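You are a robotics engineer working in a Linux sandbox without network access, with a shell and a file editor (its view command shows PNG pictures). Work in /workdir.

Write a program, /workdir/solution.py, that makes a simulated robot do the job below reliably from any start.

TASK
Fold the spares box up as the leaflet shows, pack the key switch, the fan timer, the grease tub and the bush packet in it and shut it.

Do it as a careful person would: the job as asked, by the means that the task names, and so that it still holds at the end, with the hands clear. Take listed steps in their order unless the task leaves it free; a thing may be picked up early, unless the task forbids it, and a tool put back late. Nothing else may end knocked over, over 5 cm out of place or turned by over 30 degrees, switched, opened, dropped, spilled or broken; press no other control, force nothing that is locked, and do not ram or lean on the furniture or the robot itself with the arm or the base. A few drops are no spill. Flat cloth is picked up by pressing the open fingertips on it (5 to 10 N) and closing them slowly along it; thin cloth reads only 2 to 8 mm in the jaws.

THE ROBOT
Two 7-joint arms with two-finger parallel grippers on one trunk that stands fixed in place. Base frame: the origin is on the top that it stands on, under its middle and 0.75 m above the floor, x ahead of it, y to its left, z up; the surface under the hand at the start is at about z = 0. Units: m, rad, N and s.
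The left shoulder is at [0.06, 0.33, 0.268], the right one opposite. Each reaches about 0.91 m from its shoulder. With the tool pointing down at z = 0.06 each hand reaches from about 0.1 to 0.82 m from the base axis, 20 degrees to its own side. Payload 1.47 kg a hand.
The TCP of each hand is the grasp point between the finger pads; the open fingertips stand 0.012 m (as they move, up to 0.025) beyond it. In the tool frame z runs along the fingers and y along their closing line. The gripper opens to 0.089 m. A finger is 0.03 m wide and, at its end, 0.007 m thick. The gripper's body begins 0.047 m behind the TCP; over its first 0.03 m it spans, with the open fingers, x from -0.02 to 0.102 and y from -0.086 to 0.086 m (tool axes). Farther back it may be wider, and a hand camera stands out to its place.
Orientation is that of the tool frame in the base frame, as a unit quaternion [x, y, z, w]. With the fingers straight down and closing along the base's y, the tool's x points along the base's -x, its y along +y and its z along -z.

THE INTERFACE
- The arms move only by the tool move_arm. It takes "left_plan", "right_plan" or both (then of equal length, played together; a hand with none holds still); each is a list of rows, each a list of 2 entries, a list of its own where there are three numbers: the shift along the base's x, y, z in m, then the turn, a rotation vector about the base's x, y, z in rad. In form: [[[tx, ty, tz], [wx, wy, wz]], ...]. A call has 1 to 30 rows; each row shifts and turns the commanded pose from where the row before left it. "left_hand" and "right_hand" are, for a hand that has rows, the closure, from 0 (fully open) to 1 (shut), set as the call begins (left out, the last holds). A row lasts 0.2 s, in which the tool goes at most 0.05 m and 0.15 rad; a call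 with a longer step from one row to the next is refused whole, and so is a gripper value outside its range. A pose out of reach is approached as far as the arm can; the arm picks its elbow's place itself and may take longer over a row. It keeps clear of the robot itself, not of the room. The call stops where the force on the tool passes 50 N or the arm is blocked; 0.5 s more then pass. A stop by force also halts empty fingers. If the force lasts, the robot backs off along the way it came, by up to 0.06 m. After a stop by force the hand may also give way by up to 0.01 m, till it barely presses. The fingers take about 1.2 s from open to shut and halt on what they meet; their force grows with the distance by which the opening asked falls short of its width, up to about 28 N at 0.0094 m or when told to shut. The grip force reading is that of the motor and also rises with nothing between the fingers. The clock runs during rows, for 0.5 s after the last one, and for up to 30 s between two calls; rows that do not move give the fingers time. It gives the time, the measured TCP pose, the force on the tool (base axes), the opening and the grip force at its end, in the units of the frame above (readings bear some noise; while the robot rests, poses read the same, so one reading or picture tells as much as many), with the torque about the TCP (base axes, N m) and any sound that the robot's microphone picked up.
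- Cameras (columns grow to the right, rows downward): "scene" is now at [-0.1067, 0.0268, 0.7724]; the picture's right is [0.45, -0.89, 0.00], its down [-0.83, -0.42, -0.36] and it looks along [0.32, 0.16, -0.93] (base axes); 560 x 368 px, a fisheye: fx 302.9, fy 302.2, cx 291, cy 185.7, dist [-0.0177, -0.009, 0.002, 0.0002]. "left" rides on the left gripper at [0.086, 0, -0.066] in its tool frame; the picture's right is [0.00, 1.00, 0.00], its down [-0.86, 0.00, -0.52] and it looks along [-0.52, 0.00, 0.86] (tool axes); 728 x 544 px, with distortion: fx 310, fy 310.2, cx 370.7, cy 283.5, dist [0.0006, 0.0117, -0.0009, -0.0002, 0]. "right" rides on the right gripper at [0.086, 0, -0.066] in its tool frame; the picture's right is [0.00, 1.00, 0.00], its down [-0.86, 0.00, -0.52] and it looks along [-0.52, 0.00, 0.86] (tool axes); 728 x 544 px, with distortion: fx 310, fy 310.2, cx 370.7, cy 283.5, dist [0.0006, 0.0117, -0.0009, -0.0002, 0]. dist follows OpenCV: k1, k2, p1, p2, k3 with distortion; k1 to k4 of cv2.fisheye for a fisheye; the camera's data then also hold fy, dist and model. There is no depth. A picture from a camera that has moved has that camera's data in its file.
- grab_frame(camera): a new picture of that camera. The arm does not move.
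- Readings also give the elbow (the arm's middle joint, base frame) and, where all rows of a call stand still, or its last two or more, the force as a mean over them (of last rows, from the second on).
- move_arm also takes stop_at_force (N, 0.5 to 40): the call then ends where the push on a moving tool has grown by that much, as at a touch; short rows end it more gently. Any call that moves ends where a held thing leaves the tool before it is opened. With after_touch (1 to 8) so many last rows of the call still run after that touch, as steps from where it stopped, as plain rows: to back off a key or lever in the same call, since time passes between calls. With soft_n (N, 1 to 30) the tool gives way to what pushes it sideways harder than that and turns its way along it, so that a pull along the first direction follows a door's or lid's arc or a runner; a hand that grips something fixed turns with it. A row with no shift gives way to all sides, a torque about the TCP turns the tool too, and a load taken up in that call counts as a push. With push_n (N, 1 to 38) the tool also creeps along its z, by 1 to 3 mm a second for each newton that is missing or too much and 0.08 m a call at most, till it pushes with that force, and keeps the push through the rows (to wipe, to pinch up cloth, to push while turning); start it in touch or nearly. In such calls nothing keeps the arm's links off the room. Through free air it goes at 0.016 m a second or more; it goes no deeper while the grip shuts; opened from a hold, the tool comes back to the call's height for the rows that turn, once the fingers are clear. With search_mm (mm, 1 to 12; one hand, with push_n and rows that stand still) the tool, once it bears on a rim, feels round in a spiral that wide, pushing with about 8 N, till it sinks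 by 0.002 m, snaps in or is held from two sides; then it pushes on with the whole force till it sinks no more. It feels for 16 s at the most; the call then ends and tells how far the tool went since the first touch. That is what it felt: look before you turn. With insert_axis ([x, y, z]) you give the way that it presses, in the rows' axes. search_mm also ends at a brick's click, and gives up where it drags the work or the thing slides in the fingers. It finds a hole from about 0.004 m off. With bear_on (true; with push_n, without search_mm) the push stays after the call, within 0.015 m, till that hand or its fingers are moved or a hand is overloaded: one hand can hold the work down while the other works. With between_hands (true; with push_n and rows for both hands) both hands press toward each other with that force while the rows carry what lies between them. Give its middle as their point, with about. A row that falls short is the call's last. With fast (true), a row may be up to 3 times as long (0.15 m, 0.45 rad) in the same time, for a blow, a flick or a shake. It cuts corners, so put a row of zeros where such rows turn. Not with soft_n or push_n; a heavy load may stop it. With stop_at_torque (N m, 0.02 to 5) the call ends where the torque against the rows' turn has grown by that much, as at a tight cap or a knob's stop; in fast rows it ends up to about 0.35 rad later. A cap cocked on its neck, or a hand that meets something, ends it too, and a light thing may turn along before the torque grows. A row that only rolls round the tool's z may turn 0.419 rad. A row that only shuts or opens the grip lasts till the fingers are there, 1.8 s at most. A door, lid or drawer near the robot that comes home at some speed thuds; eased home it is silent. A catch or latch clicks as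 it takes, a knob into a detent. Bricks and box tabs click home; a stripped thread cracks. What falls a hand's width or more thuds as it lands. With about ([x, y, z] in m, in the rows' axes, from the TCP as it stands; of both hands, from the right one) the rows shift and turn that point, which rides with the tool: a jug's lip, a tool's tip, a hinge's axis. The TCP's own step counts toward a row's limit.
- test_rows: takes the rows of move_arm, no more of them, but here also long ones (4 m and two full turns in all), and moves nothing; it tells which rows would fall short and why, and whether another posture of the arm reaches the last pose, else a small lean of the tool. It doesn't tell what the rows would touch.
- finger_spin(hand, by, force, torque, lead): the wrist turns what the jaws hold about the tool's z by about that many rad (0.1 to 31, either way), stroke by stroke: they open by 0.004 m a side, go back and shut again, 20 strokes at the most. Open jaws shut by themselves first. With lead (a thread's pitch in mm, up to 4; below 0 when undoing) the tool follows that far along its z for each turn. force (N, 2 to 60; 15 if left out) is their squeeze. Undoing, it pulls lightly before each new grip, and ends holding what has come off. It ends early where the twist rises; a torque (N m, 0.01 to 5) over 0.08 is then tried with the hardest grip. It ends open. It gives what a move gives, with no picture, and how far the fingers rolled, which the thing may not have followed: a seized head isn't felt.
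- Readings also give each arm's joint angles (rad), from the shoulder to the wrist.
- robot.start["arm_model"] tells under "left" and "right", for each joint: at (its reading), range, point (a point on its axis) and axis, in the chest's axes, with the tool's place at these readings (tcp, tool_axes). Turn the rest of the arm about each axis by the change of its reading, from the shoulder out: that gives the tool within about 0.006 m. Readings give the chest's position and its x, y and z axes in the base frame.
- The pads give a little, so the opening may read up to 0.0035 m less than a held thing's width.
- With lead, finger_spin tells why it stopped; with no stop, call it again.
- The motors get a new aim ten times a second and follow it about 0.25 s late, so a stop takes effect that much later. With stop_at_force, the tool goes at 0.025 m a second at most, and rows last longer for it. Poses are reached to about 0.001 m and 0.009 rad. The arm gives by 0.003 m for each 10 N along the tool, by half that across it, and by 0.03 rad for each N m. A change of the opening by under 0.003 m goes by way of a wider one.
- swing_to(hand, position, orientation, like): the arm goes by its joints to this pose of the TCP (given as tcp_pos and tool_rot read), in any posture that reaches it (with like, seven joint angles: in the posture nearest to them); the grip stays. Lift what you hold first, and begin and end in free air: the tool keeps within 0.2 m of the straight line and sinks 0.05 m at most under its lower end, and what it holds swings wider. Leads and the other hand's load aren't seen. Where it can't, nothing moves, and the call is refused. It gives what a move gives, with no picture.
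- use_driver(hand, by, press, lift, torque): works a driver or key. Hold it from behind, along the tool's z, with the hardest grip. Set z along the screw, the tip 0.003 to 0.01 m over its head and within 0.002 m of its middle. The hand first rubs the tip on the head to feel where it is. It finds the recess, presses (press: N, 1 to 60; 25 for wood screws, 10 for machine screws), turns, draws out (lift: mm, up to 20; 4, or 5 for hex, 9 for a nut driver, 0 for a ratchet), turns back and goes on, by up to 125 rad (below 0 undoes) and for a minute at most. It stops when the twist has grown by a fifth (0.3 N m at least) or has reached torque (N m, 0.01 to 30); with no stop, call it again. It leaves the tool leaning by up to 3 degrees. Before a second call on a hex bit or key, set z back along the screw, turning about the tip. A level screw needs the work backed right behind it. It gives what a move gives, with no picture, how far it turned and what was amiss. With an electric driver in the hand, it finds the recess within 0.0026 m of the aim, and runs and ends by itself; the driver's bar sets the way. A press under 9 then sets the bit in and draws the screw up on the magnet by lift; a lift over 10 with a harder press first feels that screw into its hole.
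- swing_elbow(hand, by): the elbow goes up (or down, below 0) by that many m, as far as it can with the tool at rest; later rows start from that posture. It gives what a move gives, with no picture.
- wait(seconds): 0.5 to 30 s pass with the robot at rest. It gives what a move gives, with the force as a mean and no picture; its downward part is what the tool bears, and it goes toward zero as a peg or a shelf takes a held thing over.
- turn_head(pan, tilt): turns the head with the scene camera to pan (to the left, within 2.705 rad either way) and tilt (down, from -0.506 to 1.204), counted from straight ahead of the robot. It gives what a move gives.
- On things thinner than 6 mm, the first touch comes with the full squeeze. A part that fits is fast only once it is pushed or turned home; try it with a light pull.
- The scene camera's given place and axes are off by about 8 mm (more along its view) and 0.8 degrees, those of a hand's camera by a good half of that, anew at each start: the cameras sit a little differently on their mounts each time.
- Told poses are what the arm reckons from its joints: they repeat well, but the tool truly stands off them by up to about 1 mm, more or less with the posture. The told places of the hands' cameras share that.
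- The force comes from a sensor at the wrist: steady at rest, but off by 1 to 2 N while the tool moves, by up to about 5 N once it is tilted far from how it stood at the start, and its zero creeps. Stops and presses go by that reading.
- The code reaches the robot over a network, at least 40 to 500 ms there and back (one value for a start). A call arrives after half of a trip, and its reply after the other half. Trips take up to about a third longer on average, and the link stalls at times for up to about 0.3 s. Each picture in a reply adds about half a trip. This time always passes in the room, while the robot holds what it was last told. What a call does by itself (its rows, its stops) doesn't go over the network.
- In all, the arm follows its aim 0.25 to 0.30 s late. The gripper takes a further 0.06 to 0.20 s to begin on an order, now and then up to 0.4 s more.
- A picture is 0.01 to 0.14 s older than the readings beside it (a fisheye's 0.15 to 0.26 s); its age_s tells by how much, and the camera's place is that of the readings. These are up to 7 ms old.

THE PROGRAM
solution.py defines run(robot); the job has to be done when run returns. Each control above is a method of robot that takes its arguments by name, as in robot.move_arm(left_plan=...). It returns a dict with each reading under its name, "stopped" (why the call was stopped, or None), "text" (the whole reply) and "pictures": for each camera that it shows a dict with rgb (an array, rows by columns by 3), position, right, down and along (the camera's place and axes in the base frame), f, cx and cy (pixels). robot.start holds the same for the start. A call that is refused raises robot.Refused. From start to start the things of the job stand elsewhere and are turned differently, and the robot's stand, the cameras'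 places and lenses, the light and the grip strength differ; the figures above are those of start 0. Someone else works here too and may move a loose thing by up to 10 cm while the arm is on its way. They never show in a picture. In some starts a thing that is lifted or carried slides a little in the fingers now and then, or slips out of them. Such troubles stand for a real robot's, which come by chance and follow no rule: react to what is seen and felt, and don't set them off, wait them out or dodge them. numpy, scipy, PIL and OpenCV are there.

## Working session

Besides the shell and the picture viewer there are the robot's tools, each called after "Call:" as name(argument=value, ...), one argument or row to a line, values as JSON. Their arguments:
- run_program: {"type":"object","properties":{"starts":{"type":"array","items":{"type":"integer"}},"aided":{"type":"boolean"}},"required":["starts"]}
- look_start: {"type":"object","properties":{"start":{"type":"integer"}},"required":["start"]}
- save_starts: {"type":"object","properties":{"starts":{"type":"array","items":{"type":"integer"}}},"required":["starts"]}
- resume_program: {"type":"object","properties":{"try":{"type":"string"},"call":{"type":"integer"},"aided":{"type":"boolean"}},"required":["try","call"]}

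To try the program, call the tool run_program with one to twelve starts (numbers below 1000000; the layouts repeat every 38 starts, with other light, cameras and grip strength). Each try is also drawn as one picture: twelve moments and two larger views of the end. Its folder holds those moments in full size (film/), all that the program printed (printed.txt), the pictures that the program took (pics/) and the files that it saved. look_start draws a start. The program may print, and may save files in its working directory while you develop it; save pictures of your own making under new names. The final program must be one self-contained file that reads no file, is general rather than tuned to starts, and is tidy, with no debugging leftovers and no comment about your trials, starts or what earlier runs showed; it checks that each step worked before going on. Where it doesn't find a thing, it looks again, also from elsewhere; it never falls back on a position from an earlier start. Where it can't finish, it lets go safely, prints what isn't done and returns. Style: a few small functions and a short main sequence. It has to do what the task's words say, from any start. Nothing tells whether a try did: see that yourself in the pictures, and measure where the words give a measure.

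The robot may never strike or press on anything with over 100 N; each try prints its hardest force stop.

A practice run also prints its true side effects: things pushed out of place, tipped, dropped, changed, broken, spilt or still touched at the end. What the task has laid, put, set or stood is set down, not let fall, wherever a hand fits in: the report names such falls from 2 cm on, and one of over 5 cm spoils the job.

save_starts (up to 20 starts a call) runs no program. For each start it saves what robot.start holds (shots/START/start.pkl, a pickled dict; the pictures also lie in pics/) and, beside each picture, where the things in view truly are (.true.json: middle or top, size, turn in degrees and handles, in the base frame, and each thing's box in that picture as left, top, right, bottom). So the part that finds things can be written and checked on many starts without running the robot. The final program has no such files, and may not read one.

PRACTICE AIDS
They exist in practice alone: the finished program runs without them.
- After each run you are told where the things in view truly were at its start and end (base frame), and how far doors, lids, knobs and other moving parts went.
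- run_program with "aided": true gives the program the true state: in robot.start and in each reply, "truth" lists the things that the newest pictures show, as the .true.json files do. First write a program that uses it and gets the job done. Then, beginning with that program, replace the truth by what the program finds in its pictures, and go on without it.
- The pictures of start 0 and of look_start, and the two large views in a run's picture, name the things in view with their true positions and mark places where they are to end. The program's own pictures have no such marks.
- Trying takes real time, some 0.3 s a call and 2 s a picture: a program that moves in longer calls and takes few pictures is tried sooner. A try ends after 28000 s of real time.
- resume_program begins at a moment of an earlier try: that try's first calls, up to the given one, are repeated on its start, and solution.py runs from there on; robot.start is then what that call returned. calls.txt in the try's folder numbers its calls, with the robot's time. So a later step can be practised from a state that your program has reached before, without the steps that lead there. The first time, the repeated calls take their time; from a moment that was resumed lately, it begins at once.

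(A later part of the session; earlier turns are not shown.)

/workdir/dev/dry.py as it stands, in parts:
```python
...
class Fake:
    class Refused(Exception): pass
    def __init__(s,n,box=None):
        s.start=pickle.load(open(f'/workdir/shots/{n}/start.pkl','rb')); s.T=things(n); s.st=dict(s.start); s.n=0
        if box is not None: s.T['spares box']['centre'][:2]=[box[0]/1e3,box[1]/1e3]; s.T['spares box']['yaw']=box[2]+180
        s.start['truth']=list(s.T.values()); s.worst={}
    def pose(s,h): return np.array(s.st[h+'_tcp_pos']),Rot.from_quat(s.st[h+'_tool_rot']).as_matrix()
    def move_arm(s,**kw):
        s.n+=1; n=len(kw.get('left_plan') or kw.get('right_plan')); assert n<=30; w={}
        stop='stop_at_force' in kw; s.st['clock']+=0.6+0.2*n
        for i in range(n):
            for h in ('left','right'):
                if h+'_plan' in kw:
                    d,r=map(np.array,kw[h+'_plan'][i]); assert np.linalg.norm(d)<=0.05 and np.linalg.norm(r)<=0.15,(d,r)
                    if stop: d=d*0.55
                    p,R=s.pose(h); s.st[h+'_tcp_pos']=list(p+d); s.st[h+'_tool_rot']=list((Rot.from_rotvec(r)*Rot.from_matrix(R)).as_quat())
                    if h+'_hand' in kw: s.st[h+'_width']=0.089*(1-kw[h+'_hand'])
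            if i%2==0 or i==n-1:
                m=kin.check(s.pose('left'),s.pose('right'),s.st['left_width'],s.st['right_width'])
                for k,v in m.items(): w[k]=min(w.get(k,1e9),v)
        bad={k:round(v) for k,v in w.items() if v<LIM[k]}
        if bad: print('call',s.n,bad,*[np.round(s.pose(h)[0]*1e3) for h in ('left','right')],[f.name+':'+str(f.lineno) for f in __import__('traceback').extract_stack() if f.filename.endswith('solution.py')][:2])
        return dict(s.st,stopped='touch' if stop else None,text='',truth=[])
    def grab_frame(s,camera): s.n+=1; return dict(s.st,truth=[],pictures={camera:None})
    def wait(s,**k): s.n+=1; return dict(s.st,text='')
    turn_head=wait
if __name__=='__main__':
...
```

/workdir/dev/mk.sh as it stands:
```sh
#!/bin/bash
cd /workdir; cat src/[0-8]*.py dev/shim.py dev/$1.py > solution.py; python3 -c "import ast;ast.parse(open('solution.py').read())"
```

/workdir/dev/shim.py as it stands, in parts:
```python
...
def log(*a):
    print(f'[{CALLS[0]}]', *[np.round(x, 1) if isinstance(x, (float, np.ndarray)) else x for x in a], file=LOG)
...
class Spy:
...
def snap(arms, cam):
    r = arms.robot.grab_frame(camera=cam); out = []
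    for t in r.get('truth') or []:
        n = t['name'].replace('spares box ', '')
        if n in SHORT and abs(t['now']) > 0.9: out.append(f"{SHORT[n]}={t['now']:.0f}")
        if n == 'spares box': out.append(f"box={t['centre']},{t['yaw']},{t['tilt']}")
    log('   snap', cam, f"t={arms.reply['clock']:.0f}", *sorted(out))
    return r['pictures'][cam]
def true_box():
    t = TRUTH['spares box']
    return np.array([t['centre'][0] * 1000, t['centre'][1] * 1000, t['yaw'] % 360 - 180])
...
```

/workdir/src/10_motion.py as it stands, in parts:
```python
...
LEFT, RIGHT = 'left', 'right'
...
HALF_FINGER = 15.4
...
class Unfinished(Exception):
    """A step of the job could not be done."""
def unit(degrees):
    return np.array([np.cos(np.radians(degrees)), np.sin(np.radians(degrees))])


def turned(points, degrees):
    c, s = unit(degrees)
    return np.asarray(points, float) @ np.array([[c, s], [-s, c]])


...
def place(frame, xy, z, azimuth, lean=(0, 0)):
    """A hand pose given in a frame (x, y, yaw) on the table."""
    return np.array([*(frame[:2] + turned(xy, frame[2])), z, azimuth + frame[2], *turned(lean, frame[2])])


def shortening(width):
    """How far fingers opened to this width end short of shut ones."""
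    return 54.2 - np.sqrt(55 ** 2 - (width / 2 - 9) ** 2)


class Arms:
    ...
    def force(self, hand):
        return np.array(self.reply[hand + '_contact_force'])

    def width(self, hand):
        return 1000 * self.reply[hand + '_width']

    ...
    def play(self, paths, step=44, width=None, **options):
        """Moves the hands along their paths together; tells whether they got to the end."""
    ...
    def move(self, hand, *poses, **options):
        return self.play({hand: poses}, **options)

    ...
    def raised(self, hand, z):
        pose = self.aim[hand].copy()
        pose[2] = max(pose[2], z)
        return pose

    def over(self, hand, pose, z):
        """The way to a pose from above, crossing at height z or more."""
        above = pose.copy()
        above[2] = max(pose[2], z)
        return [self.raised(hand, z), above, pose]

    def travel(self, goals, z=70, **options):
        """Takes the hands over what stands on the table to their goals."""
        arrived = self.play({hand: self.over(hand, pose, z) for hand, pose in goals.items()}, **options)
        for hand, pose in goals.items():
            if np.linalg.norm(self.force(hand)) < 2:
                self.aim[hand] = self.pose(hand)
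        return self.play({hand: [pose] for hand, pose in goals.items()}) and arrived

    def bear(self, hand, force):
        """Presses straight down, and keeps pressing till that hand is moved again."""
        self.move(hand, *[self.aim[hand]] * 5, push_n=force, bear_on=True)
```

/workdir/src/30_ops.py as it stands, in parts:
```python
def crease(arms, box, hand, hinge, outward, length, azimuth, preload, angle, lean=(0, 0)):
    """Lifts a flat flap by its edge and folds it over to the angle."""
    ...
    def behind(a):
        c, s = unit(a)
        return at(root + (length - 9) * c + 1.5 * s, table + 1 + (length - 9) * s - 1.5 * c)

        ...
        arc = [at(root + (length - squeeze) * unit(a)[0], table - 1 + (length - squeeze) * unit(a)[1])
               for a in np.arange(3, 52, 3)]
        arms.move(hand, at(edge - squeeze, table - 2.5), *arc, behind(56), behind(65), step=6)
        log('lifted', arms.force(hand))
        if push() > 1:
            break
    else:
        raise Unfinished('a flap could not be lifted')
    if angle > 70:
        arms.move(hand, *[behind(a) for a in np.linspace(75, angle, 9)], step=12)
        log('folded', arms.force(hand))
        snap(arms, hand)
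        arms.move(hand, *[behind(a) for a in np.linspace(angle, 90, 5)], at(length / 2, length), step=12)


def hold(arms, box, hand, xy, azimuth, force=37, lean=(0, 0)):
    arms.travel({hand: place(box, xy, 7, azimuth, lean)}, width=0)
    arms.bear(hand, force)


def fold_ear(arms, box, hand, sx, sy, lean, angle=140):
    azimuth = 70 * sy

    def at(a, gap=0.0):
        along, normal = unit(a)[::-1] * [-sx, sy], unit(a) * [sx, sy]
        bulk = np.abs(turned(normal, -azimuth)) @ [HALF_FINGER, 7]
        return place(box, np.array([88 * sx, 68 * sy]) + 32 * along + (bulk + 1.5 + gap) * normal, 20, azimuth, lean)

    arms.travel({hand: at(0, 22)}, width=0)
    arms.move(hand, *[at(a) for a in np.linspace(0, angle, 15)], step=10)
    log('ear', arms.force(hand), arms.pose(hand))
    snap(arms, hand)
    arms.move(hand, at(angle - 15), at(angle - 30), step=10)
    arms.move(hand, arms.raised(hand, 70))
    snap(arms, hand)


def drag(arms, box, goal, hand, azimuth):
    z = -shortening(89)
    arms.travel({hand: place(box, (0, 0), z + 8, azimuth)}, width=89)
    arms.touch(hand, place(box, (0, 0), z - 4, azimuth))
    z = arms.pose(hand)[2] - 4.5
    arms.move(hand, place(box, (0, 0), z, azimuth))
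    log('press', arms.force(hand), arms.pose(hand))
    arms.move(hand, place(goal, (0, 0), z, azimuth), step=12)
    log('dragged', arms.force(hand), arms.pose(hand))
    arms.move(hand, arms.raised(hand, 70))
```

```bash
cd /workdir && python3 - <<'EOF'
s=open('src/10_motion.py').read()
a=s.index('    def travel'); b=s.index('    def bear')
s=s[:a]+'''    def travel(self, goals, z=70, **options):
        """Takes the hands over what stands on the table to their goals."""
        for _ in range(3):
            arrived = self.play({hand: self.over(hand, pose, z) for hand, pose in goals.items()}, **options)
            self.aim.update({hand: self.pose(hand) for hand in goals})
            if arrived and self.play({hand: [pose] for hand, pose in goals.items()}):
                return
        raise Unfinished('a hand did not get to its place')

    def lift(self, hand, z=70):
        for _ in range(3):
            if self.move(hand, self.raised(hand, z)):
                break
        self.aim[hand] = self.pose(hand)

    def straighten(self, hand):
        """Brings the elbow straight over the line from the shoulder to the hand."""
        pose, side = self.pose(hand), -1 if hand == LEFT else 1
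        heading = side * np.arctan2(pose[1] + side * 330, pose[0] - 60)
        self.reply.update(self.robot.swing_to(
            hand=hand, position=self.reply[hand + '_tcp_pos'], orientation=self.reply[hand + '_tool_rot'],
            like=[heading, 0, 0, 2.7, 0, 0.8, heading - side * np.radians(pose[3])]))
        self.aim[hand] = self.pose(hand)

'''+s[b:]
open('src/10_motion.py','w').write(s)
s=open('src/30_ops.py').read()
s=s.replace("z = arms.pose(hand)[2] - 4.5","z = arms.pose(hand)[2] - 3").replace("z, azimuth), step=12)\n    log('dragged'","z, azimuth), step=4)\n    log('dragged'").replace("arms.move(hand, arms.raised(hand, 70))","arms.lift(hand)").replace("shortening(89)","shortening(80)").replace("width=89","width=80")
open('src/30_ops.py','w').write(s)
s=open('dev/shim.py').read()
s=s.replace("""f"t={arms.reply['clock']:.0f}",""","""f"t={arms.reply['clock']:.0f}", 'J3', *[round(arms.reply[h + '_joint angles'][2], 1) for h in (LEFT, RIGHT)],""")
open('dev/shim.py','w').write(s)
s=open('dev/dry.py').read()
s=s.replace("turn_head=wait","turn_head=swing_to=wait").replace("arms=20","arms=30")
open('dev/dry.py','w').write(s)
EOF
cat > dev/e5.py <<'EOF'

def run(robot):
    arms = Arms(Spy(robot)); A = np.array
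    box = true_box()
    arms.play({LEFT: [A([330, 130, 200, -120, 0, 0.])], RIGHT: [A([300, -200, 200, 0, 0, 0.])]})
    for h in (LEFT, RIGHT): arms.straighten(h); log(str(arms.reply[h + '_joint angles']), arms.reply['clock'])
    drag(arms, box, A([295, -188, 0.]), RIGHT, 0)
    snap(arms, RIGHT); box = true_box()
    hold(arms, box, RIGHT, (-45, -45), -45)
    crease(arms, box, LEFT, A([86.5, 45]), 0, 44.5, -180, 9.5, 150)
    arms.lift(LEFT); snap(arms, LEFT)
    arms.travel({RIGHT: place(box, (-90, -20), 70, 0)})
    arms.travel({LEFT: place(box, (80, 70), 70, -90, (15, 5)), RIGHT: place(box, (-150, 30), 70, 90)})
    arms.travel({LEFT: place(box, (80, 70), 70, 70, (15, 5)), RIGHT: place(box, (-150, 30), 70, 180)})
    box = true_box()
    hold(arms, box, LEFT, (35, 50), 70, lean=(15, 3))
    crease(arms, box, RIGHT, A([-86.5, 40]), 180, 44.5, 180, 9.5, 150)
    arms.lift(RIGHT); snap(arms, RIGHT)
    box = true_box()
    arms.travel({LEFT: place(box, (20, 100), 70, 70, (5, 12))})
    arms.travel({RIGHT: place(box, (-80, -100), 70, -70, (20, 0))})
    hold(arms, box, LEFT, (10, 55), 70, force=15, lean=(5, 12))
    fold_ear(arms, box, RIGHT, -1, -1, (24, -3))
    fold_ear(arms, box, RIGHT, 1, -1, (0, -5))
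    arms.travel({LEFT: place(box, (60, 120), 70, 70), RIGHT: place(box, (0, -40), 70, -70, (0, -12))})
    hold(arms, box, RIGHT, (0, -40), -70, force=15, lean=(0, -12))
    fold_ear(arms, box, LEFT, 1, 1, (0, 8))
    fold_ear(arms, box, LEFT, -1, 1, (0, 8))
EOF
dev/mk.sh e5 && python3 dev/dry.py 2 295 -188 0
```

```text
call 21 {'arms': 28} [ 365. -143.   44.] [ 250. -233.   31.] ['run:262', 'crease:178']
call 23 {'arms': 28} [ 419. -143.   68.] [ 250. -233.   31.] ['run:262', 'crease:181']
call 28 {'arms': 18} [ 381. -116.   93.] [ 145. -158.   94.] ['run:265', 'travel:115']
calls 87 clock 129.19999999999996
```

Call:
run_program(
  starts=[2],
  aided=true,
)

```text
start 2: the program ran to its end; ended at 146 s after 88 calls; force stops 0; side effects: spares box is still touched; picture: runs/018_start2/film.png
truly, at the start (base frame, m): spares box middle [0.274, -0.196, 0.002], turned 178.0 degrees; key switch middle [0.286, 0.229, 0.022], turned -137.0 degrees; spares box inside top [0.274, -0.197, 0.003], turned 178.0 degrees; fan timer middle [0.358, 0.173, 0.024], turned -137.0 degrees; grease tub middle [0.291, 0.105, 0.022], turned -137.0 degrees; bush packet middle [0.218, 0.159, 0.019], turned -47.0 degrees; spares tray middle [0.294, 0.168, 0.007], turned -137.0 degrees; fan vane middle [0.442, -0.05, 0.655], turned 0.0 degrees; spares box inner wall middle [0.28, -0.05, 0.002], turned to 0.0 degrees (shut 90.0, open 0.0); spares box wall top middle [0.279, -0.075, 0.002], turned to -0.0 degrees (shut 90.0, open 0.0); fan vane middle [0.442, -0.12, 0.655], turned 0.0 degrees; spares box front wall middle [0.278, -0.101, 0.002], turned to -0.0 degrees (shut 90.0, open 0.0); fan vane middle [0.442, 0.02, 0.655], turned 0.0 degrees; spares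 box left front ear middle [0.387, -0.104, 0.002], turned to -0.0 degrees (shut 90.0, open 0.0); rim cap middle [0.442, 0.09, 0.645], turned -90.0 degrees; fan vane middle [0.442, -0.19, 0.655], turned 0.0 degrees
truly, at the end (base frame, m): spares box middle [0.343, -0.197, 0.002], turned -171.0 degrees; key switch middle [0.286, 0.229, 0.022], turned -137.0 degrees; spares box inside top [0.343, -0.198, 0.003], turned -171.0 degrees; fan timer middle [0.358, 0.173, 0.024], turned -137.0 degrees; grease tub middle [0.291, 0.105, 0.022], turned -137.0 degrees; bush packet middle [0.218, 0.159, 0.019], turned -47.0 degrees; spares box right side middle [0.251, -0.211, 0.023], turned to 72.6 degrees (shut 90.0, open 0.0); spares box right front ear middle [0.258, -0.121, 0.029], turned to 47.5 degrees (shut 90.0, open 0.0); spares box right back ear middle [0.268, -0.302, 0.024], turned to 7.3 degrees (shut 90.0, open 0.0); spares box back wall middle [0.357, -0.29, 0.002], turned to 0.2 degrees (shut 90.0, open 0.0); spares box front wall middle [0.329, -0.103, 0.002], turned to -0.0 degrees (shut 90.0, open 0.0); spares box wall top middle [0.325, -0.078, 0.002], turned to 1.3 degrees (shut 90.0, open 0.0); spares box inner wall middle [0.321, -0.053, 0.003], turned to 0.7 degrees (shut 90.0, open 0.0); spares box left side middle [0.447, -0.181, 0.014], turned to 32.9 degrees (shut 90.0, open 0.0); spares box lid middle [0.37, -0.378, 0.002], turned to -0.1 degrees (shut 90.0, open 0.0); spares box right lid wing middle [0.273, -0.395, 0.002], turned to 0.2 degrees (shut 90.0, open 0.0)
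truly, parts that move: spares box inner wall turns from 90 (shut) to 0 (open) degrees: 0 at the start, 0 to 0.7 on the way, 0.7 at the end; spares box wall top turns from 90 (shut) to 0 (open) degrees: -0 at the start, -0 to 1.3 on the way, 1.3 at the end; spares box front wall turns from 90 (shut) to 0 (open) degrees: -0 at the start, -0 to 1.5 on the way, -0 at the end; spares box left front ear turns from 90 (shut) to 0 (open) degrees: -0 at the start, -4.5 to -0 on the way, -0.4 at the end; spares box left side turns from 90 (shut) to 0 (open) degrees: 0 at the start, 0 to 137.2 on the way, 32.9 at the end; spares box back wall turns from 90 (shut) to 0 (open) degrees: -0 at the start, -5.6 to 0.4 on the way, 0.2 at the end; spares box left back ear turns from 90 (shut) to 0 (open) degrees: 0 at the start, -4.5 to 0.2 on the way, -0.3 at the end; spares box right side turns from 90 (shut) to 0 (open) degrees: 0 at the start, 0 to 140.3 on the way, 72.6 at the end
```

```bash
cd /workdir && cut -c1-200 runs/018_start2/log.txt
```

```text
[2] [0.635, -0.456, 0.005, 2.491, 0.002, 1.105, -1.459] 6.6
[3] [0.475, -0.71, 0.012, 2.655, 0.014, 1.199, 0.48] 8.0
[7] press [-2.9  0.   7.7] [ 274.7 -195.9   -5.9   -2.1   -0.    -0.2]
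[8] dragged [-3.3 -0.4  7.6] [ 294.6 -189.1   -6.7    0.1    0.1    0.2]
[9]   > stopped in row 2 (right hand): the held thing left the tool; the commanded pose is now the measured one
[11]    snap right t=18 J3 0.0 0.1 box=[0.292, -0.192, 0.002],178.0,0
[20] edge 0.4 1.9 5.6 6.8
[21] lifted [7.6 1.7 3.7]
[22] folded [3.7 1.5 8.1]
[23]    snap left t=42 J3 0.2 0.3 BEf=-4 FEf=-4 Sf=137 box=[0.294, -0.189, 0.001],179.0,0
[26]    snap left t=45 J3 0.2 0.3 Sf=71 box=[0.294, -0.189, 0.001],179.0,0
[41] edge 0.3 -0.7 8.7 4.3
[42] lifted [-18.7  -5.2  16.5]
[43] folded [-6.9 -1.6 10. ]
[44]    snap right t=80 J3 -0.4 -1.4 BEn=-11 FEn=-11 Sf=71 Sn=140 box=[0.298, -0.193, 0.002],179.0,0
[47]    snap right t=83 J3 -0.4 -1.0 Sf=71 Sn=72 box=[0.298, -0.194, 0.002],179.0,0
[58] ear [-6.1 -8.5  4.8] [ 242.3 -250.5   19.8  -71.2   24.    -3.3]
[59]    snap right t=106 J3 -0.3 -0.9 BEn=17 BW=-6 FEn=-1 FW=2 Sf=71 Sn=112 box=[0.327, -0.166, 0.003],-173.0,1
[62]    snap right t=108 J3 -0.3 -0.8 BEn=7 FEn=-1 FW=1 Sf=71 Sn=72 box=[0.329, -0.168, 0.002],-171.0,0
[65] ear [0.1 0.2 0. ] [ 354.  -246.5   19.   -71.1   -0.3   -5. ]
[66]    snap right t=116 J3 -0.3 -0.9 BEn=7 FEn=-1 FW=1 Sf=71 Sn=72 box=[0.328, -0.168, 0.002],-171.0,0
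[69]    snap right t=118 J3 -0.3 -0.8 BEn=7 FEn=-1 FW=1 Sf=71 Sn=72 box=[0.328, -0.168, 0.002],-171.0,0
[77] ear [-0.1  0.4 -0.2] [ 340.5 -145.2    6.8   68.     1.8    7. ]
[78]    snap left t=132 J3 -0.4 -1.0 BEn=7 FEn=-1 Sf=32 Sn=72 box=[0.327, -0.168, 0.002],-170.0,0
[81]    snap left t=135 J3 -0.5 -1.0 BEn=7 FEn=-1 Sf=32 Sn=72 box=[0.327, -0.168, 0.002],-170.0,0
[84] ear [-4.7 12.3  0. ] [ 243.5 -130.8   16.4   68.9    0.7    7.3]
[85]    snap left t=142 J3 -0.4 -1.0 BEn=7 FEn=94 Sf=33 Sn=92 WT=1 box=[0.342, -0.197, 0.002],-171.0,0
[88]    snap left t=145 J3 -0.4 -1.0 BEn=7 FEn=48 Sf=33 Sn=73 WT=1 box=[0.343, -0.197, 0.002],-171.0,0
```

```bash
cd /workdir && python3 - <<'EOF'
s=open('src/30_ops.py').read()
a=s.index('def fold_ear'); b=s.index('def drag')
s=s[:a]+'''def pinch(arms, hand, pose, width=50):
    arms.travel({hand: pose}, width=width)
    arms.move(hand, *[pose] * 4, width=0)
    log('pinch', arms.width(hand), arms.force(hand))


def let_go(arms, hand, width=40, z=70):
    arms.move(hand, *[arms.aim[hand]] * 3, width=width)
    arms.lift(hand, z)


def fold_ear(arms, box, hand, sx, sy, lean, angle=140):
    azimuth = 70 * sy

    def at(a, gap=0.0):
        along, normal = unit(a)[::-1] * [-sx, sy], unit(a) * [sx, sy]
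        bulk = np.abs(turned(normal, -azimuth)) @ [HALF_FINGER, 6]
        middle = np.array([86.5 * sx, 68 * sy]) + 34 * along + (bulk + 1.5 + gap) * normal
        return place(box, middle - 12 * np.tan(np.radians(lean)), 23, azimuth, lean)

    arms.travel({hand: at(0, 12)}, width=0)
    for a0 in range(0, angle, 35):
        arms.move(hand, *[at(a) for a in np.linspace(a0, a0 + 35, 4)], step=10)
        log('ear', a0 + 35, arms.force(hand))
    snap(arms, hand)
    arms.move(hand, at(angle - 20), at(angle - 40), step=10)
    arms.lift(hand)
    snap(arms, hand)


'''+s[b:]
open('src/30_ops.py','w').write(s)
EOF
cat > dev/e8.py <<'EOF'

def run(robot):
    arms = Arms(Spy(robot, 47)); A = np.array
    box = A([298, -194, -1.])
    arms.lift(LEFT)
    arms.travel({LEFT: place(box, (20, 100), 70, 90, (5, 12))})
    arms.travel({RIGHT: place(box, (-90, -100), 70, -70, (24, 0))})
    pinch(arms, LEFT, place(box, (-86.5, 45), 18, 90, (0, 12)))
    fold_ear(arms, box, RIGHT, -1, -1, (24, -3))
    let_go(arms, LEFT)
    pinch(arms, LEFT, place(box, (86.5, 45), 18, 90, (0, 12)))
    fold_ear(arms, box, RIGHT, 1, -1, (0, -8))
    let_go(arms, LEFT)
    arms.travel({LEFT: place(box, (100, 120), 70, 70, (0, 10))})
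    pinch(arms, RIGHT, place(box, (86.5, -40), 18, -90, (0, -12)))
    fold_ear(arms, box, LEFT, 1, 1, (0, 10))
    let_go(arms, RIGHT)
    pinch(arms, RIGHT, place(box, (-86.5, -20), 18, -90, (0, 0)))
    fold_ear(arms, box, LEFT, -1, 1, (8, 20))
    let_go(arms, RIGHT)
    arms.travel({LEFT: place(box, (0, 150), 150, 70, (0, 0))}); snap(arms, LEFT)
EOF
dev/mk.sh e8 && python3 dev/dry.py 2 295 -188 0
```

```text
call 1 {'j7L': -5} [451. 328. 237.] [316. -56. 342.] ['run:270', 'lift:123']
call 2 {'arms': -16, 'j7L': -5} [341. -28. 115.] [316. -56. 342.] ['run:271', 'travel:115']
call 3 {'arms': -56} [322. -89.  93.] [316. -56. 342.] ['run:271', 'travel:115']
call 4 {'arms': -56} [322. -89.  93.] [316. -56. 342.] ['run:271', 'travel:117']
call 5 {'arms': -56} [322. -89.  93.] [ 225. -270.  116.] ['run:272', 'travel:115']
call 55 {'j4R': -3} [ 349. -113.   94.] [ 211. -212.   42.] ['run:283', 'pinch:190']
call 56 {'j4R': -3} [ 349. -113.   94.] [ 211. -212.   42.] ['run:283', 'pinch:190']
call 57 {'j4R': -3} [ 349. -113.   94.] [ 211. -212.   42.] ['run:283', 'pinch:191']
call 58 {'j4R': -3} [191. -86.  45.] [ 211. -212.   42.] ['run:284', 'fold_ear:209']
call 59 {'j4R': -3} [191. -86.  45.] [ 211. -212.   42.] ['run:284', 'fold_ear:209']
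call 60 {'j4R': -3} [225. -87.  45.] [ 211. -212.   42.] ['run:284', 'fold_ear:211']
call 61 {'j4R': -3} [241. -93.  45.] [ 211. -212.   42.] ['run:284', 'fold_ear:211']
call 62 {'j4R': -3} [ 252. -113.   45.] [ 211. -212.   42.] ['run:284', 'fold_ear:211']
call 63 {'j4R': -3} [ 250. -136.   45.] [ 211. -212.   42.] ['run:284', 'fold_ear:211']
call 65 {'j4R': -3} [ 251. -110.   45.] [ 211. -212.   42.] ['run:284', 'fold_ear:214']
call 66 {'j4R': -3} [ 251. -110.   92.] [ 211. -212.   42.] ['run:284', 'fold_ear:215']
call 68 {'j4R': -3} [ 251. -110.   92.] [ 211. -212.   42.] ['run:285', 'let_go:196']
calls 72 clock 91.60000000000001
```

Call:
resume_program(
  try="018_start2",
  call=47,
  aided=true,
)

```text
start 2: the program ran to its end; ended at 186 s after 71 calls; force stops 0; side effects: none; picture: runs/019_start2/film.png
truly, at the start (base frame, m): spares box middle [0.274, -0.196, 0.002], turned 178.0 degrees; key switch middle [0.286, 0.229, 0.022], turned -137.0 degrees; spares box inside top [0.274, -0.197, 0.003], turned 178.0 degrees; fan timer middle [0.358, 0.173, 0.024], turned -137.0 degrees; grease tub middle [0.291, 0.105, 0.022], turned -137.0 degrees; bush packet middle [0.218, 0.159, 0.019], turned -47.0 degrees; spares tray middle [0.294, 0.168, 0.007], turned -137.0 degrees; fan vane middle [0.442, -0.05, 0.655], turned 0.0 degrees; spares box inner wall middle [0.28, -0.05, 0.002], turned to 0.0 degrees (shut 90.0, open 0.0); spares box wall top middle [0.279, -0.075, 0.002], turned to -0.0 degrees (shut 90.0, open 0.0); fan vane middle [0.442, -0.12, 0.655], turned 0.0 degrees; spares box front wall middle [0.278, -0.101, 0.002], turned to -0.0 degrees (shut 90.0, open 0.0); fan vane middle [0.442, 0.02, 0.655], turned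 0.0 degrees; spares box left front ear middle [0.387, -0.104, 0.002], turned to -0.0 degrees (shut 90.0, open 0.0); rim cap middle [0.442, 0.09, 0.645], turned -90.0 degrees; fan vane middle [0.442, -0.19, 0.655], turned 0.0 degrees
truly, at the end (base frame, m): spares box middle [0.299, -0.194, 0.002], turned 179.0 degrees; key switch middle [0.286, 0.229, 0.022], turned -137.0 degrees; spares box inside top [0.299, -0.196, 0.003], turned 179.0 degrees; fan timer middle [0.358, 0.173, 0.024], turned -137.0 degrees; grease tub middle [0.291, 0.105, 0.022], turned -137.0 degrees; bush packet middle [0.218, 0.159, 0.019], turned -47.0 degrees; spares box right side middle [0.206, -0.192, 0.023], turned to 72.9 degrees (shut 90.0, open 0.0); spares box right back ear middle [0.228, -0.268, 0.03], turned to 72.8 degrees (shut 90.0, open 0.0); spares box right front ear middle [0.234, -0.117, 0.031], turned to 74.1 degrees (shut 90.0, open 0.0); spares box back wall middle [0.298, -0.288, 0.002], turned to -0.0 degrees (shut 90.0, open 0.0); spares box front wall middle [0.301, -0.1, 0.002], turned to 0.1 degrees (shut 90.0, open 0.0); spares box inner wall middle [0.302, -0.048, 0.002], turned to -0.0 degrees (shut 90.0, open 0.0); spares box left front ear middle [0.368, -0.119, 0.032], turned to 75.3 degrees (shut 90.0, open 0.0); spares box wall top middle [0.301, -0.074, 0.002], turned to -0.0 degrees (shut 90.0, open 0.0); spares box left back ear middle [0.369, -0.27, 0.031], turned to 74.7 degrees (shut 90.0, open 0.0); spares box right lid wing middle [0.198, -0.378, 0.002], turned to 0.0 degrees (shut 90.0, open 0.0)
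truly, parts that move: spares box inner wall turns from 90 (shut) to 0 (open) degrees: 0 at the start, 0 to 0 on the way, -0 at the end; spares box wall top turns from 90 (shut) to 0 (open) degrees: -0 at the start, -0 to -0 on the way, -0 at the end; spares box front wall turns from 90 (shut) to 0 (open) degrees: -0 at the start, -0 to 0.2 on the way, 0.1 at the end; spares box left front ear turns from 90 (shut) to 0 (open) degrees: -0 at the start, -4.5 to 147 on the way, 75.3 at the end; spares box left side turns from 90 (shut) to 0 (open) degrees: 0 at the start, 0 to 137.2 on the way, 71.3 at the end; spares box back wall turns from 90 (shut) to 0 (open) degrees: -0 at the start, -0 to 0.2 on the way, -0 at the end; spares box left back ear turns from 90 (shut) to 0 (open) degrees: 0 at the start, -4.5 to 146.3 on the way, 74.7 at the end; spares box right side turns from 90 (shut) to 0 (open) degrees: 0 at the start, 0 to 140.3 on the way, 72.9 at the end
```

```bash
cd /workdir && cut -c1-200 runs/019_start2/log.txt
```

```text
[56] pinch 2.9 [ 0.4 -0.1  0.8]
[59] ear 35 [ 0.2 -0.1  0.1]
[60] ear 70 [-0.7 -0.3  0.3]
[61] ear 105 [ 0.  -0.3  0.1]
[62] ear 140 [ 0.5  0.  -0.2]
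[63]    snap right t=111 J3 -0.4 -0.9 BEn=142 Sn=89 box=[0.298, -0.193, 0.002],179.0,0
[66]    snap right t=113 J3 -0.4 -0.8 BEn=73 Sn=90 box=[0.298, -0.194, 0.002],179.0,0
[71] pinch 2.9 [-0.5 -0.2  0.9]
[74] ear 35 [ 1.7 -0.1  0.2]
[75] ear 70 [ 1.1 -0.8  0.3]
[76] ear 105 [ 0.2 -0.4  0.2]
[77] ear 140 [-0.1 -0.4  0.1]
[78]    snap right t=132 J3 -0.4 -0.9 BEf=146 BEn=73 Sf=90 box=[0.298, -0.194, 0.002],179.0,0
[81]    snap right t=134 J3 -0.4 -0.8 BEf=75 BEn=73 Sf=90 box=[0.298, -0.195, 0.002],179.0,0
[88] pinch 2.9 [0.1 0.  0. ]
[91] ear 35 [ 1.6  0.3 -0.3]
[92] ear 70 [ 0.4  1.1 -0.1]
[93] ear 105 [ 0.1  1.1 -0.1]
[94] ear 140 [-0.5  0.7 -0.6]
[95]    snap left t=155 J3 -0.4 -1.1 BEf=75 FEf=147 Sf=90 Sn=72 box=[0.297, -0.194, 0.002],179.0,0
[98]    snap left t=158 J3 -0.4 -1.1 BEf=75 BEn=73 FEf=76 Sf=90 box=[0.297, -0.194, 0.002],179.0,0
[103] pinch 2.9 [ 0.5 -0.5  1.2]
[106] ear 35 [-1.6  0.3 -0.3]
[107] ear 70 [-0.9  1.1 -0.2]
[108] ear 105 [0.1 1.  0. ]
[109] ear 140 [0.5 0.7 0.1]
[110]    snap left t=177 J3 -0.3 -1.0 BEf=75 BEn=73 FEf=75 FEn=144 Sf=71 Sn=90 box=[0.298, -0.194, 0.002],179.0,0
[113]    snap left t=180 J3 -0.3 -1.0 BEf=75 BEn=73 FEf=75 FEn=74 Sn=90 box=[0.298, -0.194, 0.002],179.0,0
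[118]    snap left t=186 J3 -0.5 -0.8 BEf=75 BEn=73 FEf=75 FEn=74 Sn=73 box=[0.299, -0.194, 0.002],179.0,0
```

```bash
cd /workdir
python3 - <<'EOF'
s=open('src/30_ops.py').read()
a=s.index('def drag')
s=s[:a]+'''def straddle(box, y, z, tilt, width):
    """The hand's pose that has its outer fingertip at (y, z) and the other one farther in."""
    tip = np.array([y, z]) + width / 2 * unit(180 - tilt) + shortening(width) * unit(270 - tilt)
    return place(box, (0, tip[0]), tip[1], 0, (0, tilt))


def roll_front(arms, box):
    hand = LEFT
    arms.travel({hand: straddle(box, 190, 36, 35, 50)}, z=110, width=50)
    for y, z in ((150, 44), (120, 50), (100, 46), (85, 38), (74, 27)):
        arms.move(hand, straddle(box, y, z, 35, 50), step=8)
        log('roll', y, arms.force(hand)); snap(arms, RIGHT)
    for width in np.arange(45, 14, -5):
        share = (50 - width) / 35
        arms.move(hand, *[straddle(box, 73, 27 - 13 * share, 35 * (1 - share), width)] * 2, width=width)
        log('roll', width, arms.force(hand), arms.width(hand), arms.reply[hand + '_grip_force'])
        if width % 10 == 5: snap(arms, RIGHT)
    arms.move(hand, *[straddle(box, 73, 12, 0, 10)] * 4, width=0)
    log('shut', arms.force(hand), arms.width(hand), arms.reply[hand + '_grip_force']); snap(arms, RIGHT)


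'''+s[a:]
s=s.replace("    if angle > 70:\n","    if length < 50:\n").replace("at(length / 2, length), step=12)\n","at(length / 2, length), step=12)\n    else:\n        arms.move(hand, *[behind(a) for a in np.linspace(75, angle, 4)], step=10)\n        log('folded', arms.force(hand)); snap(arms, RIGHT)\n        arms.move(hand, behind(70), at(length, length), step=15)\n")
open('src/30_ops.py','w').write(s)
EOF
cat > dev/e8.py <<'EOF'

def run(robot):
    arms = Arms(Spy(robot, 0)); A = np.array
    box = A([299, -194, -1.])
    hold(arms, box, RIGHT, (0, -45), -90, lean=(0, -10))
    crease(arms, box, LEFT, A([0, 71.5]), 90, 95.5, 90, 6.5, 95)
    snap(arms, RIGHT)
    roll_front(arms, box)
    let_go(arms, LEFT, 30); snap(arms, RIGHT); snap(arms, LEFT)
EOF
dev/mk.sh e8
```

```text
(no output)
```

Call:
resume_program(
  try="019_start2",
  call=118,
  aided=true,
)

```text
start 2: the program ran to its end; ended at 240 s after 43 calls; force stops 0; side effects: spares box is still touched; spares box inner is still touched; picture: runs/020_start2/film.png
truly, at the start (base frame, m): spares box middle [0.274, -0.196, 0.002], turned 178.0 degrees; key switch middle [0.286, 0.229, 0.022], turned -137.0 degrees; spares box inside top [0.274, -0.197, 0.003], turned 178.0 degrees; fan timer middle [0.358, 0.173, 0.024], turned -137.0 degrees; grease tub middle [0.291, 0.105, 0.022], turned -137.0 degrees; bush packet middle [0.218, 0.159, 0.019], turned -47.0 degrees; spares tray middle [0.294, 0.168, 0.007], turned -137.0 degrees; fan vane middle [0.442, -0.05, 0.655], turned 0.0 degrees; spares box inner wall middle [0.28, -0.05, 0.002], turned to 0.0 degrees (shut 90.0, open 0.0); spares box wall top middle [0.279, -0.075, 0.002], turned to -0.0 degrees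 (shut 90.0, open 0.0); fan vane middle [0.442, -0.12, 0.655], turned 0.0 degrees; spares box front wall middle [0.278, -0.101, 0.002], turned to -0.0 degrees (shut 90.0, open 0.0); fan vane middle [0.442, 0.02, 0.655], turned 0.0 degrees; spares box left front ear middle [0.387, -0.104, 0.002], turned to -0.0 degrees (shut 90.0, open 0.0); rim cap middle [0.442, 0.09, 0.645], turned -90.0 degrees; fan vane middle [0.442, -0.19, 0.655], turned 0.0 degrees
truly, at the end (base frame, m): spares box middle [0.302, -0.192, 0.001], turned 179.0 degrees; key switch middle [0.286, 0.229, 0.022], turned -137.0 degrees; spares box inside top [0.302, -0.194, 0.003], turned 179.0 degrees; fan timer middle [0.358, 0.173, 0.024], turned -137.0 degrees; grease tub middle [0.291, 0.105, 0.022], turned -137.0 degrees; bush packet middle [0.218, 0.159, 0.019], turned -47.0 degrees; spares box inner wall middle [0.303, -0.113, 0.075], turned to 1.4 degrees (shut 90.0, open 0.0); spares box wall top middle [0.303, -0.113, 0.049], turned to 9.4 degrees (shut 90.0, open 0.0); spares box back wall middle [0.301, -0.287, 0.002], turned to 0.8 degrees (shut 90.0, open 0.0); spares box front wall middle [0.303, -0.117, 0.024], turned to 80.1 degrees (shut 90.0, open 0.0); spares box right back ear middle [0.228, -0.267, 0.032], turned to 72.7 degrees (shut 90.0, open 0.0); spares box left back ear middle [0.375, -0.268, 0.032], turned to 74.6 degrees (shut 90.0, open 0.0); spares box right front ear middle [0.233, -0.121, 0.034], turned to 85.0 degrees (shut 90.0, open 0.0); spares box left front ear middle [0.373, -0.123, 0.034], turned to 84.9 degrees (shut 90.0, open 0.0); spares box right side middle [0.206, -0.191, 0.022], turned to 65.7 degrees (shut 90.0, open 0.0); spares box left side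 middle [0.398, -0.194, 0.022], turned to 65.5 degrees (shut 90.0, open 0.0)
truly, parts that move: spares box inner wall turns from 90 (shut) to 0 (open) degrees: 0 at the start, -1.5 to 14.1 on the way, 1.4 at the end; spares box wall top turns from 90 (shut) to 0 (open) degrees: -0 at the start, -0 to 23 on the way, 9.4 at the end; spares box front wall turns from 90 (shut) to 0 (open) degrees: -0 at the start, -0 to 94.1 on the way, 80.1 at the end; spares box left front ear turns from 90 (shut) to 0 (open) degrees: -0 at the start, -0.8 to 147 on the way, 84.9 at the end; spares box left side turns from 90 (shut) to 0 (open) degrees: 71 at the start, 65.5 to 89.9 on the way, 65.5 at the end; spares box right side turns from 90 (shut) to 0 (open) degrees: 72.4 at the start, 65.7 to 89.9 on the way, 65.7 at the end; spares box right front ear turns from 90 (shut) to 0 (open) degrees: -0.3 at the start, -0.3 to 143.9 on the way, 85 at the end; spares box back wall turns from 90 (shut) to 0 (open) degrees: 0 at the start, 0 to 0.8 on the way, 0.8 at the end
```

```bash
cd /workdir && cut -c1-200 runs/020_start2/log.txt
```

```text
[9] edge 0.3 3.4 4.6 5.7
[10] lifted [0.  4.5 4.1]
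[11] folded [0.3 1.9 0.5]
[12]    snap right t=207 J3 -0.4 -1.5 BEf=75 BEn=73 FEf=86 FEn=86 FW=82 IW=7 Sf=68 Sn=69 WT=17 box=[0.301, -0.193, 0.001],179.0,0
[14]    snap right t=210 J3 -0.5 -1.5 BEf=75 BEn=73 FEn=74 FW=39 IW=1 Sf=68 Sn=69 WT=8 box=[0.301, -0.193, 0.001],179.0,0
[17] roll 150 [-0.3  2.3  1.8]
[18]    snap right t=216 J3 -1.8 -1.5 BEf=75 BEn=73 FEf=76 FEn=74 FW=45 IW=2 Sf=68 Sn=69 WT=10 box=[0.301, -0.193, 0.001],179.0,0
[19] roll 120 [-0.2  1.  -0.2]
[20]    snap right t=218 J3 -1.9 -1.5 BEf=75 BEn=73 FEf=76 FEn=74 FW=45 IW=1 Sf=68 Sn=69 WT=9 box=[0.302, -0.192, 0.001],179.0,0
[21] roll 100 [-0.6  1.7 -0.6]
[22]    snap right t=219 J3 -2.0 -1.5 BEf=75 BEn=73 FEf=76 FEn=76 FW=59 IW=1 Sf=68 Sn=68 WT=9 box=[0.302, -0.192, 0.001],179.0,0
[23] roll 85 [-0.2  2.9  0.8]
[24]    snap right t=223 J3 -1.8 -1.5 BEf=75 BEn=73 FEf=82 FEn=82 FW=73 IW=1 Sf=66 Sn=66 WT=8 box=[0.302, -0.192, 0.001],179.0,0
[25] roll 74 [0.2 4.5 1.9]
[26]    snap right t=224 J3 -1.9 -1.5 BEf=75 BEn=73 FEf=88 FEn=88 FW=87 IW=1 Sf=66 Sn=66 WT=8 box=[0.302, -0.192, 0.001],179.0,0
[27] roll 45 [0.  5.1 1. ] 46.0 2.5
[28]    snap right t=226 J3 -1.8 -1.5 BEf=75 BEn=73 FEf=89 FEn=89 FW=88 IW=-2 Sf=66 Sn=66 WT=5 box=[0.302, -0.192, 0.001],179.0,0
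[29] roll 40 [-0.3  5.3  1.8] 40.7 2.5
[30] roll 35 [0.1 4.6 2.8] 35.6 2.3
[31]    snap right t=228 J3 -1.8 -1.5 BEf=75 BEn=73 FEf=92 FEn=92 FW=91 IW=-2 Sf=66 Sn=66 WT=5 box=[0.302, -0.192, 0.001],179.0,0
[32] roll 30 [-1.1  8.   4.9] 32.3 4.8
[33] roll 25 [-0.6  5.3  7.7] 25.5 2.9
[34]    snap right t=231 J3 -1.8 -1.5 BEf=75 BEn=73 FEf=95 FEn=95 FW=92 Sf=66 Sn=66 WT=7 box=[0.302, -0.192, 0.001],179.0,0
[35] roll 20 [ 0.   6.3 11.7] 21.1 4.0
[36] roll 15 [ 1.1  6.  12.8] 16.7 4.0
[37]    snap right t=234 J3 -1.6 -1.5 BEf=75 BEn=73 FEf=100 FEn=100 FW=94 IW=1 Sf=66 Sn=66 WT=9 box=[0.302, -0.192, 0.001],179.0,0
[38] shut [-1.1 16.4 19.5] 7.3 25.4
[39]    snap right t=235 J3 -1.6 -1.5 BEf=75 BEn=73 FEf=96 FEn=96 FW=93 IW=4 Sf=66 Sn=66 WT=4 box=[0.302, -0.193, 0.001],179.0,0
[42]    snap right t=240 J3 -1.5 -1.5 BEf=75 BEn=73 FEf=85 FEn=85 FW=80 IW=1 Sf=66 Sn=66 WT=9 box=[0.302, -0.192, 0.001],179.0,0
[43]    snap left t=240 J3 -1.5 -1.5 BEf=75 BEn=73 FEf=85 FEn=85 FW=80 IW=1 Sf=66 Sn=66 WT=9 box=[0.302, -0.192, 0.001],179.0,0
```

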